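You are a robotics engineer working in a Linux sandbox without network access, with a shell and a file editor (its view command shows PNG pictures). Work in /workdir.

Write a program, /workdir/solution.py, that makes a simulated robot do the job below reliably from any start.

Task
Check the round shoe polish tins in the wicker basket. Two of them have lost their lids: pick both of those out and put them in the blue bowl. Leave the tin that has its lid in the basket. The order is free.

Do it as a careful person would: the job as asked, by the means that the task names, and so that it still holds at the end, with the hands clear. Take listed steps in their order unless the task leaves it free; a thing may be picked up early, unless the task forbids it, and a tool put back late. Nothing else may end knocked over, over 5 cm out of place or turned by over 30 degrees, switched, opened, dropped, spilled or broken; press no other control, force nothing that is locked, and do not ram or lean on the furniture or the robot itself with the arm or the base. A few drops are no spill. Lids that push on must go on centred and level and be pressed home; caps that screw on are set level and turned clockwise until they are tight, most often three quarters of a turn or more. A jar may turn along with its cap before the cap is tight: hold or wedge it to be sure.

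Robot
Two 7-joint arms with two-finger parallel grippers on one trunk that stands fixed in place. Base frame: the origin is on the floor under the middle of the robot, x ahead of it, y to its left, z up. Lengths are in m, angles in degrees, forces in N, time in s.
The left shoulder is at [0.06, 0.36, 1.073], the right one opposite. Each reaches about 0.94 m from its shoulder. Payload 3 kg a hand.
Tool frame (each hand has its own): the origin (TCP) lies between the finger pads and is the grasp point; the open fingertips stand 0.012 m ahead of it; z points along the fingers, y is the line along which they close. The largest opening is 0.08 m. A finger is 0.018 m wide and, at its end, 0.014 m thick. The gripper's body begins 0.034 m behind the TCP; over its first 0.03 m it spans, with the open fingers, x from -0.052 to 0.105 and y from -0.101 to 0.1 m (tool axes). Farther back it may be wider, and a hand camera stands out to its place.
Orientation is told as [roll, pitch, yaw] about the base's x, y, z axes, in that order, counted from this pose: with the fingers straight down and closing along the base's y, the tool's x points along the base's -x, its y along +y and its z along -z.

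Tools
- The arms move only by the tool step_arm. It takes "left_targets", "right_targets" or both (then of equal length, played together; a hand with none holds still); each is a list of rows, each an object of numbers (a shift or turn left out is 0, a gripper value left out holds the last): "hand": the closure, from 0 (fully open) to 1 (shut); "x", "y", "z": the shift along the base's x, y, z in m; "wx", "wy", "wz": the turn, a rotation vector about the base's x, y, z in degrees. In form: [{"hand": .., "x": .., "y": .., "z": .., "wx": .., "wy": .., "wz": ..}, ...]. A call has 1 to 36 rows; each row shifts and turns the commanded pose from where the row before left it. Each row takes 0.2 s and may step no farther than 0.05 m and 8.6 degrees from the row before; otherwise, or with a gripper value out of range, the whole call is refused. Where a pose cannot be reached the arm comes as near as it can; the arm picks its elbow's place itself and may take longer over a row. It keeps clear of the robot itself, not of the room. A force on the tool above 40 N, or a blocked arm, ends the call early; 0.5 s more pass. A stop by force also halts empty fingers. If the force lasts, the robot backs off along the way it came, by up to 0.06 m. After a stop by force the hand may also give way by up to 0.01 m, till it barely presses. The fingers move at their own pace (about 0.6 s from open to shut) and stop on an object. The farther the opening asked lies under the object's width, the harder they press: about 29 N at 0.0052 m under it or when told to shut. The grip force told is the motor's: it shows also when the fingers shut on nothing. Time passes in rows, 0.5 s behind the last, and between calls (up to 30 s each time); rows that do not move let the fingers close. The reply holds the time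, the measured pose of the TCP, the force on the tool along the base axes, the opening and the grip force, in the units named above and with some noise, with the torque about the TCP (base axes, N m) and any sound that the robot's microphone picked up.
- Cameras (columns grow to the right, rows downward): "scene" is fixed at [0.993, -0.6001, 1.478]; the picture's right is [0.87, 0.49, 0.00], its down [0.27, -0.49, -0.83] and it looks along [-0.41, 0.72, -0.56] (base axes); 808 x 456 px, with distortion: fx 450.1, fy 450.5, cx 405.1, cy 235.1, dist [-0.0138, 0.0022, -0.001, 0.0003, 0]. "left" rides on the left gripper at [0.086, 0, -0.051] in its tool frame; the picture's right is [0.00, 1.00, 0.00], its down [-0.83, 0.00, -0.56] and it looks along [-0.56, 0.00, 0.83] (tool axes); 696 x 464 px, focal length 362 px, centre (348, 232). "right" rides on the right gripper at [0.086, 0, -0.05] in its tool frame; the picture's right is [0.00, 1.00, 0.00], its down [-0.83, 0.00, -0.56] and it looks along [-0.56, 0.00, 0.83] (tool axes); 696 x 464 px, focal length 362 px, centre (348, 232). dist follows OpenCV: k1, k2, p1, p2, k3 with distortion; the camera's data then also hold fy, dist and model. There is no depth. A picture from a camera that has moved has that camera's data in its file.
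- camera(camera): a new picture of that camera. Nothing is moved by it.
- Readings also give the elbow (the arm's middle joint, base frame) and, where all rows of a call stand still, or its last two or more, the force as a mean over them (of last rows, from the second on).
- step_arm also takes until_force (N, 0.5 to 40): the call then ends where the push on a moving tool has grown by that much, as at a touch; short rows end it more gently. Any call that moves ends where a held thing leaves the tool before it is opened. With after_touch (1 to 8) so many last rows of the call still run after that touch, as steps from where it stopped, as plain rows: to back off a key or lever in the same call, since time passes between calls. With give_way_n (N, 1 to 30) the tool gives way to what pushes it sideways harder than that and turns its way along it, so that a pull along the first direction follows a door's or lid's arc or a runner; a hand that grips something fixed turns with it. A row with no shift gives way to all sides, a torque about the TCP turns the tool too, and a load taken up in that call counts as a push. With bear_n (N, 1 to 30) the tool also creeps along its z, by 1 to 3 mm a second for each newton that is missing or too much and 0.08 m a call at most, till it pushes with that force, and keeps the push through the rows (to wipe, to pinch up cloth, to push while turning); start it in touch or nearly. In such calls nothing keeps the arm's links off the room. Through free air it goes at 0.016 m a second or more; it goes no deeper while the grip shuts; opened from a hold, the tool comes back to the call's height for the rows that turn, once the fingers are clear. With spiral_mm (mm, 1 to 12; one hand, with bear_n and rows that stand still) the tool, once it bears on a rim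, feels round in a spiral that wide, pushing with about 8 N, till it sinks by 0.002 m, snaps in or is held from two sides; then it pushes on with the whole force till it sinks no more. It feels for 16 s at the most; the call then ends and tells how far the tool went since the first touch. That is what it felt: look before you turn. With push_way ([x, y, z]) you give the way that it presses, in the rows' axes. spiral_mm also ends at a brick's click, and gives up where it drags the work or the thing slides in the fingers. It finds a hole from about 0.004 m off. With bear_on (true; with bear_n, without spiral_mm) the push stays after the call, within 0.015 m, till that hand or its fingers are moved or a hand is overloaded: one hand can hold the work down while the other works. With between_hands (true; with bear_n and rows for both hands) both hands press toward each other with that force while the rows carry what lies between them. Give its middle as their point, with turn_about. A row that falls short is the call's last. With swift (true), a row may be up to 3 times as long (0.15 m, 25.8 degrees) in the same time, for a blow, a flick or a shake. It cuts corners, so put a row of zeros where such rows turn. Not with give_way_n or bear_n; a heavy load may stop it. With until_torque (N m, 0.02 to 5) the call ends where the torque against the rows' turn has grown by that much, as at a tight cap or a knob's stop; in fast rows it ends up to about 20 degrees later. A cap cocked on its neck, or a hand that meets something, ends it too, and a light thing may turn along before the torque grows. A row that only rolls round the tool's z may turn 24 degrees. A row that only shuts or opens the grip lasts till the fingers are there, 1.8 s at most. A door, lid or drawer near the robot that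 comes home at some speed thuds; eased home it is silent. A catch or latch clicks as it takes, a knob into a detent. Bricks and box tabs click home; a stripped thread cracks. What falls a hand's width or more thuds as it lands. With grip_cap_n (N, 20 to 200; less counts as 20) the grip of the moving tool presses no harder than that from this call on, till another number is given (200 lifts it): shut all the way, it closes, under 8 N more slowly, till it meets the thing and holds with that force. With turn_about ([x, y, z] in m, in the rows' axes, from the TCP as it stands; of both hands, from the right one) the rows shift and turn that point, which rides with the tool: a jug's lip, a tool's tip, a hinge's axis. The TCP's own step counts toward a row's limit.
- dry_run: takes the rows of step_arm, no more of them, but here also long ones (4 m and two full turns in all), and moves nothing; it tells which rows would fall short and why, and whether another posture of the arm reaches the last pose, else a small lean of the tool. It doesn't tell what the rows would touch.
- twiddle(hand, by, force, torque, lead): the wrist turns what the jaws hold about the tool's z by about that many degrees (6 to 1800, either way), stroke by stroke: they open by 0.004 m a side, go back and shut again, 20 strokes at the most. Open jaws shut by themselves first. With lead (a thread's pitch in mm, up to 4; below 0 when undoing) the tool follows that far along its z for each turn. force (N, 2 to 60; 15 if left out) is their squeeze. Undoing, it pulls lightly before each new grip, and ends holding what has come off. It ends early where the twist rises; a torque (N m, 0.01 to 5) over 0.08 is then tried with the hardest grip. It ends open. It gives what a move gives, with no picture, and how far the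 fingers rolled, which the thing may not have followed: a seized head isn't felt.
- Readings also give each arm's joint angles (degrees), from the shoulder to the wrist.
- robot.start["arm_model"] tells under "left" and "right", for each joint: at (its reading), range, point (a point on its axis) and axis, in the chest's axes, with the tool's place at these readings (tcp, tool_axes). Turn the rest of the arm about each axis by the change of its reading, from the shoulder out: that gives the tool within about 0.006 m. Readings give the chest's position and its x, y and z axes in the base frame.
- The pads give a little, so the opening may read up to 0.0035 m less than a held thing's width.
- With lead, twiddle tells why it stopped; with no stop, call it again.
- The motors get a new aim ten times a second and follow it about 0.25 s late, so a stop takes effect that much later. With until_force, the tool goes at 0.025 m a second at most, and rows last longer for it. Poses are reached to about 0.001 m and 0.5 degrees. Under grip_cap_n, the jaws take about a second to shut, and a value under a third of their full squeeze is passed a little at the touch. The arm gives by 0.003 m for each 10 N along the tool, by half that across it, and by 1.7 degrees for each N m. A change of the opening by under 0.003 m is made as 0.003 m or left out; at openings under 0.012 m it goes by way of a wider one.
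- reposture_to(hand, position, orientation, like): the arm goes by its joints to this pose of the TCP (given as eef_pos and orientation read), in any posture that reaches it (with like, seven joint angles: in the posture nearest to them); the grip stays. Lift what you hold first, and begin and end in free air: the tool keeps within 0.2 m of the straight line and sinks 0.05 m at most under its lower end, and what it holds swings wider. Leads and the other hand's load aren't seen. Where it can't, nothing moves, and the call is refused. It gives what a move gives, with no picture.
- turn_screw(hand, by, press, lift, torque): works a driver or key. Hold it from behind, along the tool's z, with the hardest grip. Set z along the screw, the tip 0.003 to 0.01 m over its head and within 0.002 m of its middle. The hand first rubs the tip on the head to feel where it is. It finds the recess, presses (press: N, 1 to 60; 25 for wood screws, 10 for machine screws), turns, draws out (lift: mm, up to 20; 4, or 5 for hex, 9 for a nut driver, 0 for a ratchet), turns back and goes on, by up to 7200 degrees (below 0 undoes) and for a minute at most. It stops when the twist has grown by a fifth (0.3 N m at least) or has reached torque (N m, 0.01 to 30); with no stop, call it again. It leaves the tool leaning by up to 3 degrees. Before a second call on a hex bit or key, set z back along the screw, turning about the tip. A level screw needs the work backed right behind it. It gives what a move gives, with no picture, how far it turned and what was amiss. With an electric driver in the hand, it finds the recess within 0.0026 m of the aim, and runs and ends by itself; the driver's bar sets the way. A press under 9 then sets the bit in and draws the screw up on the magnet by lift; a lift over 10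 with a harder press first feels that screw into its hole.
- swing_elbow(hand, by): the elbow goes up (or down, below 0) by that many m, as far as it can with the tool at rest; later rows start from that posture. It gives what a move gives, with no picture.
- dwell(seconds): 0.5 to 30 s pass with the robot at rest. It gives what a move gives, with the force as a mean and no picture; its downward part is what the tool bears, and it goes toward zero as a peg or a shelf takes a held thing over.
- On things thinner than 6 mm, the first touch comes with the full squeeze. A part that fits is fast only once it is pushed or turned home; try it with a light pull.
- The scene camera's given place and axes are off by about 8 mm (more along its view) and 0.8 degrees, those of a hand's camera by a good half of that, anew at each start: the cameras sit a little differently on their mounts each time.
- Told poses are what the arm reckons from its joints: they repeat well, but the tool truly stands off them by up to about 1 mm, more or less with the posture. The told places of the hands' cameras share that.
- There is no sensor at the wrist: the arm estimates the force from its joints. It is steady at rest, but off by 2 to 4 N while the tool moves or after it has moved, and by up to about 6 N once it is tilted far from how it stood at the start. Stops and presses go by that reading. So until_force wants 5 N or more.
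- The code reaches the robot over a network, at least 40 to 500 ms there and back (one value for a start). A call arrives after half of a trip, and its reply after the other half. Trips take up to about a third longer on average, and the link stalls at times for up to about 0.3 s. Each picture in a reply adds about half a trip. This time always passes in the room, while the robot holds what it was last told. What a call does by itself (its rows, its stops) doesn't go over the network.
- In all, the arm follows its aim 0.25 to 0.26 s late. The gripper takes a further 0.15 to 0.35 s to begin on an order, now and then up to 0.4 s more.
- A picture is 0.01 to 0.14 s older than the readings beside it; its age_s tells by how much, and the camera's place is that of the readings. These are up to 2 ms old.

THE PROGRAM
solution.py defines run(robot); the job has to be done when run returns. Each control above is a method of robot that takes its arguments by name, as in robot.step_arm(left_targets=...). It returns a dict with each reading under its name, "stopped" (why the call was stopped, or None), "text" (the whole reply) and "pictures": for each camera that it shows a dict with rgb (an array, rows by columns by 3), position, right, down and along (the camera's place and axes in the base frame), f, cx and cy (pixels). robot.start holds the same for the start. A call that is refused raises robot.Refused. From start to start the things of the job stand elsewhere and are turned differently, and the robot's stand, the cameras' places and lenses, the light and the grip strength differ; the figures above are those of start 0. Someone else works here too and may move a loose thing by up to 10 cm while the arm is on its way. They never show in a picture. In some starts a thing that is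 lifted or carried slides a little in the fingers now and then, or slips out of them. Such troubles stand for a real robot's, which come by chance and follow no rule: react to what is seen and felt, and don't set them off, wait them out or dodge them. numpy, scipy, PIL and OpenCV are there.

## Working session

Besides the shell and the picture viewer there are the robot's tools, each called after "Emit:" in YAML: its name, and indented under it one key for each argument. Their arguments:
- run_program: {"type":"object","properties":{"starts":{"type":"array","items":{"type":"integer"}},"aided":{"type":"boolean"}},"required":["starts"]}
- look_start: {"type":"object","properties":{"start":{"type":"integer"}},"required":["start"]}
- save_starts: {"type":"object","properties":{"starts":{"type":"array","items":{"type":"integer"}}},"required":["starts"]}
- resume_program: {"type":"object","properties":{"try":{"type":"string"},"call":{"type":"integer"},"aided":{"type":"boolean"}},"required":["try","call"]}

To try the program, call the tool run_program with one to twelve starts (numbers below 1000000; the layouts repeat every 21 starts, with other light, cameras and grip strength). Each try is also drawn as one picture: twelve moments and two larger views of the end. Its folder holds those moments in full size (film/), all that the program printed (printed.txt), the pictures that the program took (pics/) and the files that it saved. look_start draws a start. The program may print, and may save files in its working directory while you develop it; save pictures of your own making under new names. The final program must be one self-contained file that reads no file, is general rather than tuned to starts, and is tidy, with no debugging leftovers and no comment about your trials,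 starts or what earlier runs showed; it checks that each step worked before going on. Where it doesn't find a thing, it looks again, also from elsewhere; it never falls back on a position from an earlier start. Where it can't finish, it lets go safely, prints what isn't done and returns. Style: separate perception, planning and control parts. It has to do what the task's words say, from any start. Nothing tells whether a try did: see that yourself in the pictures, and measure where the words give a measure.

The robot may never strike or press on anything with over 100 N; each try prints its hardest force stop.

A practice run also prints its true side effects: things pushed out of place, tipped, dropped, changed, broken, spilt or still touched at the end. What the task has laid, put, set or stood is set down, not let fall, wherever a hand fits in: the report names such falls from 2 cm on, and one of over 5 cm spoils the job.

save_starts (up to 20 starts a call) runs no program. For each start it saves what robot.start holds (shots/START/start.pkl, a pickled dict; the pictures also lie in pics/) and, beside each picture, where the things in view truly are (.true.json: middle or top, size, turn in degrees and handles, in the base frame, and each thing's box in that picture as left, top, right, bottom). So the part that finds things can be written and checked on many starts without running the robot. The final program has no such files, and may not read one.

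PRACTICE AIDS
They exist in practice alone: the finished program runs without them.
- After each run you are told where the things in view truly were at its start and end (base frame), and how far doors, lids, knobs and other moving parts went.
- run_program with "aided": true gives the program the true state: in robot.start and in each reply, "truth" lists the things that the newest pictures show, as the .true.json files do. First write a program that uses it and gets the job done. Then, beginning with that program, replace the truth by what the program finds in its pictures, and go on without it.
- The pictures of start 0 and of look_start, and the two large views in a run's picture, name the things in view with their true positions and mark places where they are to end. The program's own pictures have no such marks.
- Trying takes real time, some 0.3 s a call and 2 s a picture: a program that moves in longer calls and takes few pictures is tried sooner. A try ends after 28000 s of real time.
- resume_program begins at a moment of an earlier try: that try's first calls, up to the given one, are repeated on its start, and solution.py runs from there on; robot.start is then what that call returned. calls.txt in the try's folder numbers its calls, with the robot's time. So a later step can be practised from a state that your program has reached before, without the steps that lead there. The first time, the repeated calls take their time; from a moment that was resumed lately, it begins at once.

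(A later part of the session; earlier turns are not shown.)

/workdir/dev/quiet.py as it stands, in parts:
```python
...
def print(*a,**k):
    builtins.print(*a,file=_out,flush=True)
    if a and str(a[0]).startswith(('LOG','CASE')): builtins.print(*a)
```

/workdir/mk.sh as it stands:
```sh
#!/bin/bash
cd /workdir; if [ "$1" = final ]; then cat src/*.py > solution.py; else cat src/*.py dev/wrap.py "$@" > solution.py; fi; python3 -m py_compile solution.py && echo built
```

```bash
cd /workdir; cat src/e_ctrl.py
```

```text
# ------------------------------------------------------------------------------------------------
# Control
# ------------------------------------------------------------------------------------------------

class Setback(Exception):
    """A step did not work; the job goes on from a new look."""


class Arms:
    """Moves, grips and pictures, with the latest readings."""

    def __init__(self, robot):
        self.robot = robot
        self.seats = {hand: find_camera_seat(robot.start["pictures"][hand]) for hand in SIDE}
        self.poses, self.openings, self.stopped = {}, {}, None
        self.note(robot.start)

    def note(self, reply):
        self.stopped = reply.get("stopped")
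        for hand in SIDE:
            tilt = Rotation.from_euler("xyz", reply[hand + "_orientation"], degrees=True).as_matrix()
            self.poses[hand] = np.array(reply[hand + "_eef_pos"]), tilt @ STRAIGHT_DOWN
            self.openings[hand] = reply[hand + "_grip_width"]

    def is_open(self, hand):
        return self.openings[hand] > FULL_OPENING - 0.001

    def look(self, hand):
        picture = self.robot.camera(camera=hand)["pictures"][hand]
        if self.seats[hand][1] < 0.75 and self.is_open(hand):
            self.seats[hand] = max(self.seats[hand], find_camera_seat(picture), key=lambda seat: seat[1])
        view = View(picture, self.seats[hand][0])
        self.poses[hand] = view.tcp, view.tool_axes
        return view

    def play(self, rows, **options):
        """Play each hand's list of rows. Returns whether they ran to their end."""
        count = max(map(len, rows.values()))
        rows = {hand + "_targets": own + [{"x": 0.0}] * (count - len(own)) for hand, own in rows.items()}
        for first in range(0, count, MAX_ROWS):
            try:
                self.note(self.robot.step_arm(**options, **{name: own[first:first + MAX_ROWS]
                                                            for name, own in rows.items()}))
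            except self.robot.Refused as refusal:
                self.stopped = str(refusal)
            if self.stopped:
                return False
        return True

    def move(self, paths, step=0.04, **options):
        """Take one or both hands through their lists of poses. Returns whether they got to the last ones."""
        rows = {hand: path_rows(hand, [self.poses[hand]] + path, step) for hand, path in paths.items()}
        return (self.play(rows, **options)
                and all(np.linalg.norm(self.poses[hand][0] - path[-1][0]) < 0.006 for hand, path in paths.items()))

    def shift(self, hand, vector, **options):
        position, axes = self.poses[hand]
        return self.move({hand: [(position + vector, axes)]}, **options)

    def draw_back(self, hand):
        """Move a hand away from the other one, against the way its fingers point."""
        position, axes = self.poses[hand]
        return self.move({hand: [within_reach(hand, position - FACE_APPROACH * axes[:, 2], axes)]})

    def set_opening(self, hand, opening, then_shift=np.zeros(3)):
        """Drive the fingers to that opening and make the shift without a pause. Returns the opening reached."""
        position, axes = self.poses[hand]
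        if opening < FULL_OPENING or not self.is_open(hand):
            self.play({hand: [{"hand": 1 - opening / FULL_OPENING}]
                       + path_rows(hand, [(position, axes), (position + then_shift, axes)], 0.009)})
        return self.openings[hand]


class Job:
    """The steps of the job, each of which checks that it worked."""

    def __init__(self, robot):
        self.arms, self.world = Arms(robot), World()
        self.start_pictures = robot.start["pictures"]
        self.held = dict.fromkeys(SIDE)    # a Hold for a tin held by its diameter, its face if held by its faces
        self.failures = []                 # grips that did not work
        self.blocked = 0                   # how often the held tin's way down in the bowl was barred
        self.left_at = None                # where a tin last left a hand outside the bowl

    # -- getting about

    @property
    def safe_height(self):
        return self.world.table + BOWL_HEIGHT + 0.035

    def ascent(self, hand):
        """Poses that take a hand up from between the things on the table."""
        now, axes = self.arms.poses[hand]
        if self.world.table is None or now[2] > self.safe_height - 0.005:
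            return []
        heights = [max(now[2], self.world.table + BASKET_HEIGHT + 0.03), self.safe_height]
        return [within_reach(hand, at_height(now, height), axes) for height in heights]

    def route(self, hand, position, axes):
        """Poses that lead over everything on the table to that pose, or to one above it."""
        if self.world.table is not None:
            position = at_height(position, max(position[2], self.safe_height))
        return self.ascent(hand) + [within_reach(hand, position, axes)]

    def park(self, hand):
        return (np.linalg.norm(self.arms.poses[hand][0] - park_pose(hand)[0]) < 0.01
                or self.arms.move({hand: self.route(hand, *park_pose(hand))}))

    def travel(self, hand, position, axes):
        """Go to a pose in free air, with the other hand out of the way."""
        return self.park(other(hand)) and self.arms.move({hand: self.route(hand, position, axes)})

    def look_at(self, target, yaw=0.0, height=0.24, ahead=0.4):
        """A picture of a place on the table, by an empty hand that reaches it; None if there is none."""
        nearer = "left" if target[1] > 0.05 else "right"
        for hand in (nearer, other(nearer)):
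            pose = view_pose(hand, target, height, yaw, ahead)
            if pose and not self.held[hand] and self.travel(hand, *pose):
                return self.arms.look(hand)
        return None

    # -- looking for things

    def overviews(self, from_start=True):
        """Pictures from above of all that the arms reach, beginning with those taken at the start."""
        for hand in SIDE if from_start else ():
            yield View(self.start_pictures[hand], self.arms.seats[hand][0])
        for (y, yaw), hand in product(((0.2, 0.0), (0.45, 0.3), (0.05, -0.6), (0.3, 1.2)), SIDE):
            pose = np.array([0.56, y * SIDE[hand], 1.2]), attitude(yaw * SIDE[hand])
            if not self.held[hand] and self.travel(hand, *pose):
                yield self.arms.look(hand)

    def survey(self):
        """Find the bowl, the table's height and the basket."""
        world = self.world
        for view in self.overviews():
            if world.measure_table(view):
                close = self.look_at(world.bowl.rim, height=0.19, ahead=0.42)
                if close and world.measure_table(close):
                    break
        else:
            return False
        for view in self.overviews():
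            tins = [tin.centre for tin in find_tins(view, world.table) if tin.face != "base"]
            close = tins and self.look_at(at_height(np.median(tins, 0), world.table), height=0.28)
            if close:
                world.update(close)
                if world.basket:
                    return True
        return False

    def inspect_bowl(self):
        """See where the bowl stands and what lies in it."""
        self.world.in_bowl = []
        for yaw in (0.0, -0.9, 0.7):
            view = self.look_at(self.world.bowl.rim, yaw, height=0.19, ahead=0.3)
            if view:
                self.world.update(view)
                if self.world.in_bowl:
                    return

    def find_next_grip(self):
        """Look until a loose tin is known well enough to be gripped; None if the bowl holds all, or none is found."""
        world = self.world
        world.loose = []
        for number, (place, yaw) in enumerate(search_places(world, self.left_at)):
            view = self.look_at(place, yaw, height=0.25, ahead=0.45)
            if view:
                world.update(view)
            for turn_by in (0.9, -0.9, 1.7, -1.7):
                unsure = next((tin for tin in world.loose if tin.other_pose), None)
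                view = unsure and self.look_at(unsure.centre, yaw + turn_by, height=0.19)
                if view:
                    world.update(view)
            if number == 1 and not world.loose and world.bowl_count < OPEN_TINS:
                self.inspect_bowl()
            grip = plan_grip(world, self.failures)
            if grip or number >= 1 and not world.loose and world.bowl_count >= OPEN_TINS:
                return grip
        return None

    # -- handling a tin

    def check_hold(self, hand, arrived=True):
        """Raise a setback if the tin has left that hand or the last move was cut short."""
        arms = self.arms
        least = 0.05 if isinstance(self.held[hand], Hold) else 0.012
        if (arms.openings[hand] < least or not arrived) and arms.set_opening(hand, 0.0) < least:
            self.held[hand], self.left_at, self.world.tumbled = None, arms.poses[hand][0], True
            raise Setback(f"the tin slipped out of the {hand} hand")
        if not arrived:
            raise Setback("a hand was stopped on its way")

    def fail(self, grip, reason):
        self.failures.append(grip)
        raise Setback(reason)

    def confirm(self, grip):
        """The grip, set right by a new picture of its tin."""
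        world, before = self.world, grip.tin
        tin = min(world.update(self.arms.look(grip.hand)), key=lambda tin: gap(tin.centre, before.centre), default=None)
        if tin and gap(tin.centre, before.centre) < 0.012 and not tin.other_pose:
            grip = replace(grip, tin=tin)
        elif before.tilt < 0.05:
            self.fail(grip, "the tin is not where it was")
        itself = next((tin for tin in world.loose if gap(tin.centre, grip.tin.centre) < 0.02), None)
        if grip.clearance(world, itself) < -0.004:
            self.fail(grip, "there is no room for the fingers")
        return grip

    def come_above(self, grip):
        """Bring the open hand over a tin and look at it from there."""
        self.arms.set_opening(grip.hand, FULL_OPENING)
        if not self.travel(grip.hand, *grip.pose_at(self.safe_height)):
            self.fail(grip, "the hand did not get above the tin")
        return self.confirm(grip)

    def take(self, grip):
        """Close a hand on a tin, after a last look from close by."""
        arms, hand = self.arms, grip.hand
        close_by = grip.tin.centre[2] + grip.tin.half_height + FINGERTIP + 0.012
        if not arms.move({hand: [grip.pose_at(close_by)]}, step=0.01, until_force=7):
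            self.fail(grip, "the hand did not get near the tin")
        grip = self.confirm(grip)
        if not arms.move({hand: [grip.pose_at(close_by), (grip.position, grip.axes)]}, step=0.005, until_force=7):
            self.fail(grip, "the fingers met something on their way down")
        if not (0.067 if grip.lifts else 0.062) < arms.set_opening(hand, 0.0) < 0.075:
            self.fail(grip, "the fingers did not close on the tin's diameter")
        self.held[hand] = grip.hold
        self.world.loose = [tin for tin in self.world.loose if gap(tin.centre, grip.tin.centre) > 0.02]
        return grip

    def release(self, hand):
        self.held[hand], self.left_at = None, self.arms.poses[hand][0]
        self.arms.set_opening(hand, FULL_OPENING)

    def drag(self, grip):
        """Draw the gripped tin into the open; the next look tells whether it got there."""
        self.failures.append(grip)
        self.arms.shift(grip.hand, grip.shift, step=0.005, until_force=12)
        self.release(grip.hand)
        self.arms.shift(grip.hand, 0.05 * grip.way_out)

    def slide(self, grip):
        """Draw a tin into the open with a light push on its rim; the next look tells whether it got there."""
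        arms, hand = self.arms, grip.hand
        self.failures.append(grip)
        arms.set_opening(hand, grip.opening)
        arms.move({hand: [grip.pose_at(grip.position[2] - 0.008)]}, step=0.005, until_force=6)
        landed = arms.stopped and abs(arms.poses[hand][0][2] - grip.position[2]) < 0.006
        if landed:
            arms.shift(hand, grip.shift, step=0.004, bear_n=8, push_way=[0, 0, -1])
        self.left_at = arms.poses[hand][0]
        arms.shift(hand, 0.05 * grip.way_out)
        arms.set_opening(hand, FULL_OPENING)
        if not landed:
            raise Setback("the fingertips did not land on the tin")

    def set_down(self, hand):
        """Lay a tin that is held by its diameter on a free place that the right hand reaches."""
        arms = self.arms
        rest = plan_rest(self.world, hand, self.held[hand], arms.poses[hand][0])
        if not rest:
            raise Setback("there is no free place for the tin")
        position, axes = rest
        above = at_height(position, self.world.table + BASKET_HEIGHT + 0.03), axes
        self.check_hold(hand, arms.move({hand: self.route(hand, position, axes) + [above]}))
        arms.move({hand: [rest]}, step=0.005, until_force=6)
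        self.release(hand)
        self.world.tumbled = True

    def offer(self):
        """Carry the right hand's tin to the handover, level for as long as the arm's reach allows."""
        offer = plan_offer(self.world, self.held["right"])
        if not offer:
            raise Setback("the hands cannot meet")
        path = self.ascent("right")
        path += plan_carry(path[-1][0], offer, self.held["right"])
        self.check_hold("right", self.arms.move({"right": path}))

    def come_for_tin(self, distances, **options):
        """Move the left hand along its way to the offered tin. Returns whether it got there."""
        path = taking_path(*self.arms.poses["right"], self.held["right"], distances)
        arrived = self.arms.move({"left": [within_reach("left", *pose) for pose in path]}, **options)
        self.check_hold("right")
        return arrived

    def hand_over(self):
        """The left hand takes the offered tin by its faces, after a look at how it sits in the right hand."""
        arms = self.arms
        for approach in ([FACE_APPROACH], [], []):
            arms.set_opening("left", FACE_OPENING)
            self.check_hold("right", self.come_for_tin(approach + [FACE_WAIT]))
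            self.held["right"] = find_seat_in_hand(arms.look("right"), self.held["right"])
            if (self.come_for_tin([FACE_WAIT - 0.01, 0], step=0.005, until_force=7)
                    and 0.015 < arms.set_opening("left", 0.0) < 0.024):
                self.held["left"] = self.held["right"].face
                self.release("right")
                self.check_hold("left", arms.draw_back("right"))
                return
        raise Setback("the left hand did not close on the tin's faces")

    def hover_over_bowl(self):
        """Hold the left hand's tin over its place in the bowl, till a picture shows that the bowl stands there."""
        arms, world = self.arms, self.world
        high = world.bowl.rim[2] + FACE_GRIP + TIN_RADIUS + 0.023
        now, now_axes = arms.poses["left"]
        path = [within_reach("left", at_height(now, high), now_axes)]
        for _ in range(4):
            rim = world.bowl.rim
            position, axes, _ = plan_stand(world, self.held["left"], self.blocked)
            path.append(within_reach("left", at_height(position, high), axes))
            self.check_hold("left", arms.move({"left": path, "right": self.route("right", *park_pose("right"))}))
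            path = []
            if not world.update_bowl(arms.look("left")):
                if not any(map(world.update_bowl, self.overviews(from_start=False))):
                    break
                self.park("right")
            elif gap(rim, world.bowl.rim) < 0.006:
                return
        raise Setback("the bowl is not where it was")

    def lay_in_bowl(self):
        """Stand the left hand's tin on its edge in the bowl and tip it over onto its base."""
        arms, world = self.arms, self.world
        self.hover_over_bowl()
        position, axes, push = plan_stand(world, self.held["left"], self.blocked)
        clear = max(position[2] + 0.015, height_of_contents(world) + FACE_GRIP + TIN_RADIUS + 0.025)
        if arms.move({"left": [(at_height(position, z), axes) for z in (world.bowl.rim[2] + 0.07, clear)]}, step=0.02):
            arms.move({"left": [(position, axes)]}, step=0.005, until_force=6)
        self.check_hold("left")
        if arms.poses["left"][0][2] > position[2] + 0.03:
            self.blocked += 1
            raise Setback("the tin met something high up in the bowl")
        self.held["left"], self.left_at, self.blocked = None, None, 0
        world.bowl_count += 1
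        arms.set_opening("left", TIP_OPENING, then_shift=push + 0.003 * UP)
        arms.move({"left": self.ascent("left")})
        arms.set_opening("left", FULL_OPENING)
        self.inspect_bowl()

    def fetch(self, grip):
        """Bring one tin a step further: into the bowl, or to where it can be taken from."""
        grip = self.come_above(grip)
        if grip.purpose == "slide":
            self.slide(grip)
        elif grip.purpose == "drag":
            self.drag(self.take(grip))
        elif grip.purpose == "relay":
            self.set_down(self.take(grip).hand)
        else:
            self.take(grip)
            self.offer()
            self.hand_over()
            self.lay_in_bowl()

    def free_hands(self):
        """After a setback: open the empty hands and draw them back from whatever they are near."""
        arms = self.arms
        for hand in SIDE:
            if self.held[hand]:
                continue
            position = arms.poses[hand][0]
            if np.linalg.norm(position - arms.poses[other(hand)][0]) < 0.12:
                arms.set_opening(hand, FACE_OPENING if hand == "left" else FULL_OPENING)
                arms.draw_back(hand)
            elif self.world.bowl.distance(position) < 0:
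                arms.move({hand: self.ascent(hand)})
            arms.set_opening(hand, FULL_OPENING)

    def recover(self):
        self.free_hands()
        for hand in SIDE:
            if isinstance(self.held[hand], Hold):
                self.park(other(hand))
                self.set_down(hand)
            elif self.held[hand]:
                self.lay_in_bowl()

    def work(self):
        if not self.survey():
            print("The bowl and the basket with the tins were not both found.")
            return
        upset = False
        for _ in range(MAX_ROUNDS):
            try:
                if upset:
                    self.recover()
                upset = False
                grip = self.find_next_grip()
                if not grip:
                    return
                self.fetch(grip)
            except Setback as setback:
                print(f"Trying again: {setback}.")
                upset = True
        self.free_hands()

    def put_back(self, hand):
        """Lower a tin that could not be placed into the basket, till it touches, and let go of it."""
        position, axes = at_height(self.world.basket.rim, self.safe_height + 0.05), attitude(0.0)
        self.travel(hand, position, axes)
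        self.arms.shift(hand, (self.world.table + FINGERTIP - position[2]) * UP, step=0.005, until_force=6)
        self.release(hand)

    def finish(self):
        for hand in SIDE:
            if self.held[hand]:
                self.put_back(hand)
        for hand in SIDE:
            self.park(hand)
        missing = max(OPEN_TINS - self.world.bowl_count, len(self.world.loose))
        print(f"Not done: {missing} lidless tin(s) not in the bowl." if missing > 0
              else "Done: both lidless tins are in the bowl.")


def run(robot):
    job = Job(robot)
    job.work()
    job.finish()
```

```bash
cd /workdir; ./mk.sh final; cat dev/drop.py dev/resume.py dev/wrap.py dev/show.py dev/brief.sh; ls runs/023_start2 runs/023_start2/pics | head -80
```

```text
built

def _before(spy):
    import random
    rng=random.Random(); todo=[rng.choice('RLMM'),None,rng.choice('RLMM')]
    ho=Job.hand_over
    def drop(job,h):
        job.arms.set_opening(h,FULL_OPENING if h=='right' else 0.05); job.arms.set_opening(h,0.0); job.check_hold(h)
    def hand_over(job):
        k=todo.pop(0) if todo else None; spy.say('   DROP',k)
        if k=='R': drop(job,'right')
        ho(job)
        if k=='L': drop(job,'left')
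        if k=='M':
            p,a=job.arms.poses['left']; q,b,_=plan_stand(job.world,'polish',0); q=at_height(q,1.055)
            f=rng.uniform(0.3,max(0.35,1-0.11/gap(p,q)))
            ly=(1-f)*lean_and_yaw('left',p,a)+f*lean_and_yaw('left',q,b)
            job.arms.move({'left':[(p+f*(q-p),turn(ly[:3])@attitude(ly[3]))],'right':job.route('right',*park_pose('right'))}); drop(job,'left')
    Job.hand_over=hand_over

def _before(spy):
    for h in SIDE:
        spy.r.step_arm(**{h+'_targets':[{'hand':0.0}]})
    a=Arms.__new__(Arms); a.robot=spy.r; a.poses,a.openings={},{}; a.note(spy.r.dwell(seconds=0.5))
    for h in SIDE:
        a.shift(h,max(0,1.05-a.poses[h][0][2])*UP+1e-3); a.move({h:[park_pose(h)]})
    spy.start=dict(spy.r.dwell(seconds=0.5),pictures={h:spy.r.camera(camera=h)['pictures'][h] for h in SIDE})


# ---- development logging
import pickle as _pk, sys as _sys, time as _time, traceback as _tb
class _Spy:
    def __init__(s,robot):
        s.r=robot; s.start=robot.start; s.Refused=robot.Refused; s.log=[]; s.f=open('dev_out.txt','w'); s.n=0; s.st={k:v for k,v in s.start.items() if k not in('pictures','truth','text')}
    def who(s):
        return '>'.join(f.name for f in _tb.extract_stack() if f.name in Job.__dict__ and f.name not in('work','fetch'))
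    def tins(s,rep): return ' '.join(f"{t['centre']}/{t['tilt']}" for t in rep.get('truth') or [] if t['name'].startswith('brown') or t['name']=='drip bowl')
    def say(s,*a): print(*a,file=s.f,flush=True)
    def camera(s,camera):
        rep=s.r.camera(camera=camera); s.n+=1
        s.log.append(dict(cam=camera,tag=s.who().split('>')[-1],pic=rep['pictures'][camera],truth=rep.get('truth'),st=dict(s.st)))
        s.say(s.n,s.who(),'LOOK',camera,'#%d'%(len(s.log)-1),s.tins(rep)); return rep
    def step_arm(s,**k):
        rep=s.r.step_arm(**k); s.n+=1; s.st={k:v for k,v in rep.items() if k not in('pictures','truth','text')}
        for h in SIDE:
            if h+'_targets' in k:
                s.say(s.n,f"t{rep['clock']:.0f}",s.who(),h[0].upper(),len(k[h+'_targets']),np.round(rep[h+'_eef_pos'],4).tolist(),np.round(rep[h+'_orientation']).astype(int).tolist(),'w',rep[h+'_grip_width'],'F',np.round(rep[h+'_wrist_force']).astype(int).tolist(),(rep['stopped'] or '')[:70],*[l[:60] for l in rep['text'].split('\n') if 'thud' in l])
        return rep
_run=run
def run(robot):
    global plan_grip
    spy=_Spy(robot); pg=plan_grip
    def plan_grip(w,f):
        g=pg(w,f); spy.say('   PLAN',[(t.face,np.round(t.centre,3).tolist(),round(np.degrees(t.tilt)),bool(t.other_pose)) for t in w.loose],'bowl',np.round(w.bowl.rim,4),[(np.round(t.centre,3).tolist(),round(np.degrees(t.tilt))) for t in w.in_bowl],'->',g and (g.hand,g.purpose,round(np.degrees(lean_and_yaw(g.hand,g.position,g.axes)[3])),round(np.degrees(np.arcsin(g.axes[2,0]))),g.offset,round(g.cost,1),g.shift)); return g
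    try:
        if '_before' in globals(): _before(spy)
        _run(spy)
    finally:
        plan_grip=pg; _pk.dump(spy.log,open('log.pkl','wb'))
from replay import *
ims=[]
for a in sys.argv[1:]:
    run,idx=a.split(':'); V=views('runs/'+run)
    for i in map(int,idx.split(',')):
        v,e=V[i]; im=e['pic']['rgb'].copy()
        for t in find_tins(v,0.86):
            for p in v.project(circle(t.centre+t.normal*0.01,t.normal,DISCS[t.face][0],40)): cv2.circle(im,tuple(np.round(p).astype(int)),2,{'polish':(0,255,0),'base':(255,0,0),'lid':(0,128,255)}[t.face],-1)
        cv2.putText(im,f'{run} {i}',(5,22),0,0.7,(255,255,0),2); ims.append(im)
mont(ims,'/tmp/m.png')
grep -v -E "travel|park|take R 1 .* w 0.08|hover_over_bowl R|inspect" runs/$1/dev_out.txt | sed -E 's/np.float64//; s/find_next_grip>look_at/f/; s/lay_in_bowl>hover_over_bowl/hover/; s/, /,/g' | cut -c1-${2:-200}
runs/023_start2:
calls.txt
dev_out.txt
film
film.png
log.pkl
pics
printed.txt
solution.py

runs/023_start2/pics:
000_left.json
000_left.png
000_right.json
000_right.png
000_scene.json
000_scene.png
004_left.json
004_left.png
008_right.json
008_right.png
011_right.json
011_right.png
013_right.json
013_right.png
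016_right.json
016_right.png
018_right.json
018_right.png
021_right.json
021_right.png
024_right.json
024_right.png
035_right.json
035_right.png
038_right.json
038_right.png
040_right.json
040_right.png
043_right.json
043_right.png
051_right.json
051_right.png
059_left.json
059_left.png
067_left.json
067_left.png
071_right.json
071_right.png
075_left.json
075_left.png
085_right.json
085_right.png
087_right.json
087_right.png
090_right.json
090_right.png
097_right.json
097_right.png
113_right.json
113_right.png
115_right.json
115_right.png
118_left.json
118_left.png
122_right.json
122_right.png
126_left.json
126_left.png
128_left.json
128_left.png
131_right.json
131_right.png
135_left.json
135_left.png
138_right.json
138_right.png
141_right.json
141_right.png
143_right.json
```

Emit:
run_program:
  starts: [3]

```text
start 3: the program ran to its end; ended at 159 s after 70 calls; force stops 0; side effects: none; picture: runs/024_start3/film.png
truly, at the start (base frame, m): brown shoe polish tin middle [0.697, -0.045, 0.875], turned -90.0 degrees; drip bowl middle [0.719, 0.239, 0.915], turned -91.0 degrees; brown shoe polish tin middle [0.73, -0.12, 0.875], turned -90.0 degrees; black shoe polish tin lid middle [0.674, -0.178, 0.883], turned -90.0 degrees; black shoe polish tin middle [0.674, -0.178, 0.875], turned -90.0 degrees; welcome basket middle [0.712, -0.1, 0.882], turned -90.0 degrees
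truly, at the end (base frame, m): brown shoe polish tin middle [0.723, 0.213, 0.894], turned -64.0 degrees; drip bowl middle [0.719, 0.238, 0.915], turned -91.0 degrees; brown shoe polish tin middle [0.725, 0.226, 0.874], turned -35.0 degrees; black shoe polish tin lid middle [0.674, -0.178, 0.883], turned -90.0 degrees; black shoe polish tin middle [0.674, -0.178, 0.875], turned -90.0 degrees
truly, parts that move: battery tester spring contact slides from 0 (shut) to 2 (open) mm: -0 at the start, -0 to -0 on the way, -0 at the end; ultrasonic cleaner start button slides from 0 (shut) to 2 (open) mm: -0 at the start, -0 to -0 on the way, -0 at the end
Trying again: the tin is not where it was.
Done: both lidless tins are in the bowl.
```

```bash
cd /workdir; python3 - <<'E'
import cv2,glob
ims=[]
for s in (2,7,12):
    fs=sorted(glob.glob(f'runs/023_start{s}/pics/*_right.png'))
    print(s,[f[-13:-10] for f in fs])
E
bash dev/brief.sh 023_start2 220 | head -80
```

```text
2 ['000', '008', '011', '013', '016', '018', '021', '024', '035', '038', '040', '043', '051', '071', '085', '087', '090', '097', '113', '115', '122', '131', '138', '141', '143', '152', '159', '161', '163', '166', '168', '170', '172', '175', '177', '184', '193', '199', '201', '203', '210', '212', '215', '221', '223', '226', '228', '230', '232', '234', '237', '243', '245', '248', '250', '252', '254', '256', '259', '261', '263', '265', '267', '269', '272', '274', '280', '283', '285', '287', '293', '296', '298', '300', '302', '304', '306', '308', '315', '317', '319', '321', '324', '326', '328', '330', '332', '338', '347', '353', '355', '357', '366', '372', '374', '376', '385', '391', '393', '404']
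7 ['000', '007', '009', '012', '015', '017', '020', '023', '031', '034', '037', '045', '048', '051', '059', '075', '078', '080', '083', '090', '110', '112', '114', '124', '131', '133', '142', '149', '151', '160', '167', '169', '179']
12 ['000', '008', '011', '013', '016', '025', '041', '043', '046', '049', '057', '060', '068', '088', '090', '098', '101', '103', '111', '126', '128', '130', '132', '134', '141', '143', '146', '149', '151', '153', '156', '158', '165', '167', '169', '171', '174', '176', '178', '185', '187', '189', '191', '193', '196', '198', '204', '207', '209', '211', '213', '215', '217', '224', '226', '228', '230', '233', '235', '237', '243', '246', '248', '251', '253', '255', '258', '260', '266', '268', '271', '274', '276', '278', '280', '282', '289', '291', '293', '295', '297', '300', '302', '308', '310', '312', '314', '317', '319', '321', '327', '329', '332', '334', '336', '338', '340', '346', '348', '351', '354', '356', '358', '360', '362', '368', '371', '373', '376', '378', '380', '382', '384', '391', '393', '395', '397', '399', '401', '403', '410', '412', '414', '416', '418', '420', '422', '428', '430', '433', '436', '438', '440', '442', '444', '450', '452', '455', '458', '460', '462', '464', '466', '472', '474', '476', '482', '484', '491', '497', '500', '502', '504', '506', '508', '510', '516', '518', '520', '522', '525', '527', '529', '535', '537', '539', '542', '544', '546', '554', '560', '562', '564', '567', '569', '571', '573', '575', '582', '584', '586', '588', '590', '592', '594', '600', '602', '604', '613', '615', '622', '629', '631', '633', '636', '638', '640', '642', '644', '650', '652', '654', '657', '660', '662', '664', '666', '672', '674', '676', '678', '680', '682', '684', '690', '692', '695', '697', '699', '706', '712', '714', '716', '719',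 '721', '723', '725', '727', '734', '736', '738', '740', '742', '744', '746', '752', '754', '756', '758', '760', '762', '764', '771', '773', '775', '783', '785', '792', '799', '801', '803', '806', '808', '810', '812', '814', '820', '822', '824', '826', '828', '830', '832', '839', '841', '843', '845', '847', '854', '860', '862', '864', '866', '868', '870', '872', '879', '881', '883']
3 survey>look_at LOOK left #0 [0.688,-0.045,0.875]/0 [0.703,0.18,0.915]/0 [0.721,-0.12,0.875]/0
6 survey>look_at LOOK right #1 [0.688,-0.045,0.875]/0 [0.703,0.18,0.915]/0 [0.721,-0.12,0.875]/0
8 f LOOK right #2 [0.688,-0.045,0.875]/0 [0.703,0.18,0.915]/0 [0.721,-0.12,0.875]/0
   PLAN [('polish',[0.722,-0.121,0.875],0,False),('polish',[0.689,-0.045,0.874],0,False)] bowl [0.7024 0.1808 0.9697] [] -> ('right','offer',-45,0,0,(0.4),None)
10 come_above>confirm LOOK right #3 [0.688,-0.045,0.875]/0 [0.703,0.18,0.915]/0 [0.721,-0.12,0.875]/0
11 t26 take R 10 [0.6885,-0.0458,0.9078] [0,0,-45] w 0.08 F [0,-1,2] 
12 take>confirm LOOK right #4 [0.729,-0.027,0.875]/0 [0.703,0.18,0.915]/0 [0.721,-0.12,0.875]/0
14 f LOOK right #5 [0.729,-0.027,0.875]/0 [0.703,0.18,0.915]/0 [0.721,-0.12,0.875]/0
   PLAN [('polish',[0.722,-0.121,0.875],0,False),('polish',[0.73,-0.028,0.874],0,False)] bowl [0.7024 0.1808 0.9697] [] -> ('right','offer',30,0,0,(0.1),None)
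16 come_above>confirm LOOK right #6 [0.729,-0.027,0.875]/0 [0.703,0.18,0.915]/0 [0.721,-0.12,0.875]/0
17 t37 take R 10 [0.7221,-0.1207,0.9079] [0,0,30] w 0.08 F [0,2,3] 
18 take>confirm LOOK right #7 [0.729,-0.027,0.875]/0 [0.703,0.18,0.915]/0 [0.721,-0.12,0.875]/0
19 t40 take R 7 [0.7211,-0.1208,0.8792] [0,0,30] w 0.08 F [0,1,2] 
20 t41 take R 1 [0.7211,-0.1207,0.8794] [0,0,30] w 0.0704 F [0,2,2] 
21 t46 offer R 18 [0.7052,-0.1034,1.0293] [0,-45,90] w 0.0704 F [1,1,0] 
   DROP R
22 t47 hand_over R 1 [0.7053,-0.1038,1.0294] [0,-45,90] w 0.08 F [1,1,1]  heard: thud
23 t49 hand_over R 1 [0.7053,-0.1038,1.0294] [0,-45,90] w 0.0 F [1,1,1] 
24 t50 hand_over>check_hold R 1 [0.7053,-0.1038,1.0294] [0,-45,90] w 0.0 F [1,1,1] 
25 t51 recover>free_hands R 1 [0.7053,-0.1038,1.0294] [0,-45,90] w 0.0796 F [1,1,1] 
27 f LOOK right #8 [0.729,-0.027,0.875]/0 [0.703,0.18,0.915]/0 [0.709,-0.002,0.908]/24
29 f LOOK right #9 [0.729,-0.027,0.875]/0 [0.703,0.18,0.915]/0 [0.709,-0.002,0.908]/24
   PLAN [('polish',[0.709,-0.002,0.907],23,False),('polish',[0.729,-0.028,0.874],0,False)] bowl [0.7051 0.1826 0.9697] [] -> ('right','offer',90,-20,0.006,(3.3),None)
31 come_above>confirm LOOK right #10 [0.729,-0.027,0.875]/0 [0.703,0.18,0.915]/0 [0.709,-0.002,0.908]/24
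32 t65 take R 5 [0.7088,-0.007,0.9553] [0,-20,90] w 0.0796 F [0,0,2] 
33 take>confirm LOOK right #11 [0.729,-0.027,0.875]/0 [0.703,0.18,0.915]/0 [0.709,-0.002,0.908]/24
34 t69 take R 10 [0.7089,-0.0071,0.9152] [0,-20,90] w 0.0796 F [1,1,0] 
35 t70 take R 1 [0.7088,-0.0071,0.9151] [0,-20,90] w 0.0702 F [1,1,0] 
36 t74 offer R 12 [0.7043,-0.1088,1.0286] [0,-45,90] w 0.0702 F [0,0,1] 
   DROP None
37 t76 hand_over>hand_over L 1 [0.4807,0.3995,1.2045] [0,0,0] w 0.0377 F [0,0,0] 
38 t79 hand_over>hand_over>come_for_tin L 14 [0.7044,-0.058,1.0754] [-41,0,0] w 0.0377 F [-1,0,1] 
39 hand_over>hand_over LOOK right #12 [0.729,-0.027,0.875]/0 [0.703,0.18,0.915]/0 [0.704,-0.102,1.024]/48
40 t82 hand_over>hand_over>come_for_tin L 9 [0.7043,-0.0873,1.0434] [-41,0,0] w 0.0377 F [-1,0,2] 
41 t83 hand_over>hand_over L 1 [0.7053,-0.0858,1.0434] [-41,0,0] w 0.02 F [0,2,2] 
42 t85 hand_over>hand_over>release R 1 [0.7045,-0.1088,1.0294] [0,-45,90] w 0.08 F [0,1,1] 
43 t86 hand_over>hand_over R 2 [0.7046,-0.1645,1.0859] [0,-45,90] w 0.08 F [1,1,1] 
44 t90 hover L 17 [0.7032,0.1461,1.0536] [0,0,0] w 0.02 F [0,-1,0] 
45 hover LOOK left #13 [0.729,-0.027,0.875]/0 [0.703,0.18,0.915]/0 [0.703,0.145,1.029]/90
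46 t92 lay_in_bowl L 6 [0.7027,0.1455,0.9544] [0,0,0] w 0.02 F [0,-1,0] 
47 t94 lay_in_bowl L 4 [0.7025,0.1463,0.9371] [0,0,0] w 0.02 F [0,-1,0] 
48 t96 lay_in_bowl L 6 [0.7027,0.1911,0.9403] [0,0,0] w 0.0311 F [0,-1,0] 
49 t97 lay_in_bowl L 2 [0.7026,0.1913,1.0046] [0,0,0] w 0.0311 F [-1,0,-1] 
50 t99 lay_in_bowl L 1 [0.7026,0.1913,1.0048] [0,0,0] w 0.0798 F [-1,0,-1] 
55 f LOOK right #15 [0.729,-0.027,0.875]/0 [0.703,0.18,0.915]/0 [0.703,0.165,0.874]/0
   PLAN [('polish',[0.73,-0.027,0.874],0,False)] bowl [0.7025 0.1806 0.9697] [([0.001,-0.015,-0.098],0)] -> ('left','slide',-53,0,0,(5.1),array([-2.1000000e-02,-2.8000000e-02, 2.1431319e-27]))
58 come_above>confirm LOOK left #16 [0.729,-0.027,0.875]/0 [0.703,0.18,0.915]/0 [0.703,0.165,0.874]/0
59 t117 slide L 1 [0.73,-0.0275,1.0046] [0,0,-52] w 0.0497 F [0,-1,0] 
60 t122 slide L 24 [0.728,-0.028,0.8963] [0,0,-53] w 0.0497 F [0,-1,0] stopped in row 24 (left hand): the force on the tool changed by as muc
61 t125 slide L 9 [0.7085,-0.0552,0.8962] [0,0,-53] w 0.0495 F [1,1,9] 
62 t126 slide L 2 [0.7068,-0.0564,0.9406] [0,0,-53] w 0.0497 F [0,-1,0] 
63 t127 slide L 1 [0.7068,-0.0564,0.9406] [0,0,-53] w 0.0798 F [0,-1,0] 
66 f LOOK right #17 [0.709,-0.054,0.875]/0 [0.703,0.18,0.915]/0 [0.703,0.165,0.874]/0
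   PLAN [('polish',[0.71,-0.054,0.875],0,False)] bowl [0.7025 0.1806 0.9697] [([0.001,-0.015,-0.098],0)] -> ('right','offer',38,0,0,(0.1),None)
68 come_above>confirm LOOK right #18 [0.709,-0.054,0.875]/0 [0.703,0.18,0.915]/0 [0.703,0.165,0.874]/0
69 t143 take R 10 [0.7086,-0.0533,0.9089] [0,0,38] w 0.08 F [0,0,2] 
70 take>confirm LOOK right #19 [0.709,-0.054,0.875]/0 [0.703,0.18,0.915]/0 [0.703,0.165,0.874]/0
71 t146 take R 7 [0.7104,-0.0543,0.8795] [0,0,37] w 0.08 F [-1,1,2] 
72 t148 take R 1 [0.7099,-0.0545,0.8793] [0,0,37] w 0.0702 F [-1,1,2] 
73 t152 offer R 17 [0.7041,-0.1033,1.0292] [0,-45,90] w 0.0702 F [2,-1,0] 
   DROP L
74 t153 hand_over>hand_over L 1 [0.4799,0.4004,1.2035] [0,0,0] w 0.0382 F [0,-1,1] 
75 t158 hand_over>hand_over>come_for_tin L 14 [0.705,-0.0525,1.0724] [-45,0,0] w 0.0382 F [-1,-1,1] 
76 hand_over>hand_over LOOK right #20 [0.704,-0.1,1.026]/45 [0.703,0.18,0.915]/0 [0.703,0.165,0.874]/0
77 t161 hand_over>hand_over>come_for_tin L 9 [0.7045,-0.0847,1.0449] [-44,0,0] w 0.0382 F [-1,0,2] 
78 t163 hand_over>hand_over L 1 [0.7051,-0.0833,1.0436] [-44,0,0] w 0.02 F [-1,2,2] 
79 t164 hand_over>hand_over>release R 1 [0.704,-0.1042,1.0289] [0,-45,90] w 0.08 F [0,-1,1] 
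80 t166 hand_over>hand_over R 2 [0.7043,-0.1589,1.0852] [0,-45,90] w 0.08 F [-1,1,0] 
81 t167 hand_over L 1 [0.7048,-0.0849,1.0446] [-44,0,0] w 0.0499 F [-2,1,1]  heard: thud
82 t169 hand_over L 1 [0.7047,-0.0849,1.0446] [-44,0,0] w 0.0 F [-2,1,1] 
83 t170 hand_over>check_hold L 1 [0.7047,-0.0849,1.0446] [-44,0,0] w 0.0 F [-2,1,1] 
84 t171 recover>free_hands L 1 [0.7047,-0.0849,1.0446] [-44,0,0] w 0.038 F [-2,1,1] 
85 t172 recover>free_hands L 2 [0.7044,-0.0288,1.1011] [-44,0,0] w 0.038 F [-1,-1,0] 
86 t174 recover>free_hands L 1 [0.7047,-0.0283,1.1019] [-44,0,0] w 0.0798 F [-1,-1,0] 
89 f LOOK right #21 [0.723,-0.171,0.887]/155 [0.703,0.18,0.915]/0 [0.703,0.165,0.874]/0
   PLAN [] bowl [0.7025 0.1806 0.9697] [([0.001,-0.015,-0.098],0)] -> None
91 f LOOK right #22 [0.723,-0.171,0.887]/155 [0.703,0.18,0.915]/0 [0.703,0.165,0.874]/0
   PLAN [] bowl [0.7025 0.1811 0.9697] [([0.001,-0.015,-0.098],0)] -> None
97 f LOOK right #24 [0.723,-0.171,0.887]/155 [0.703,0.18,0.915]/0 [0.703,0.165,0.874]/0
   PLAN [] bowl [0.7025 0.1811 0.9697] [([0.001,-0.015,-0.098],0)] -> None
```

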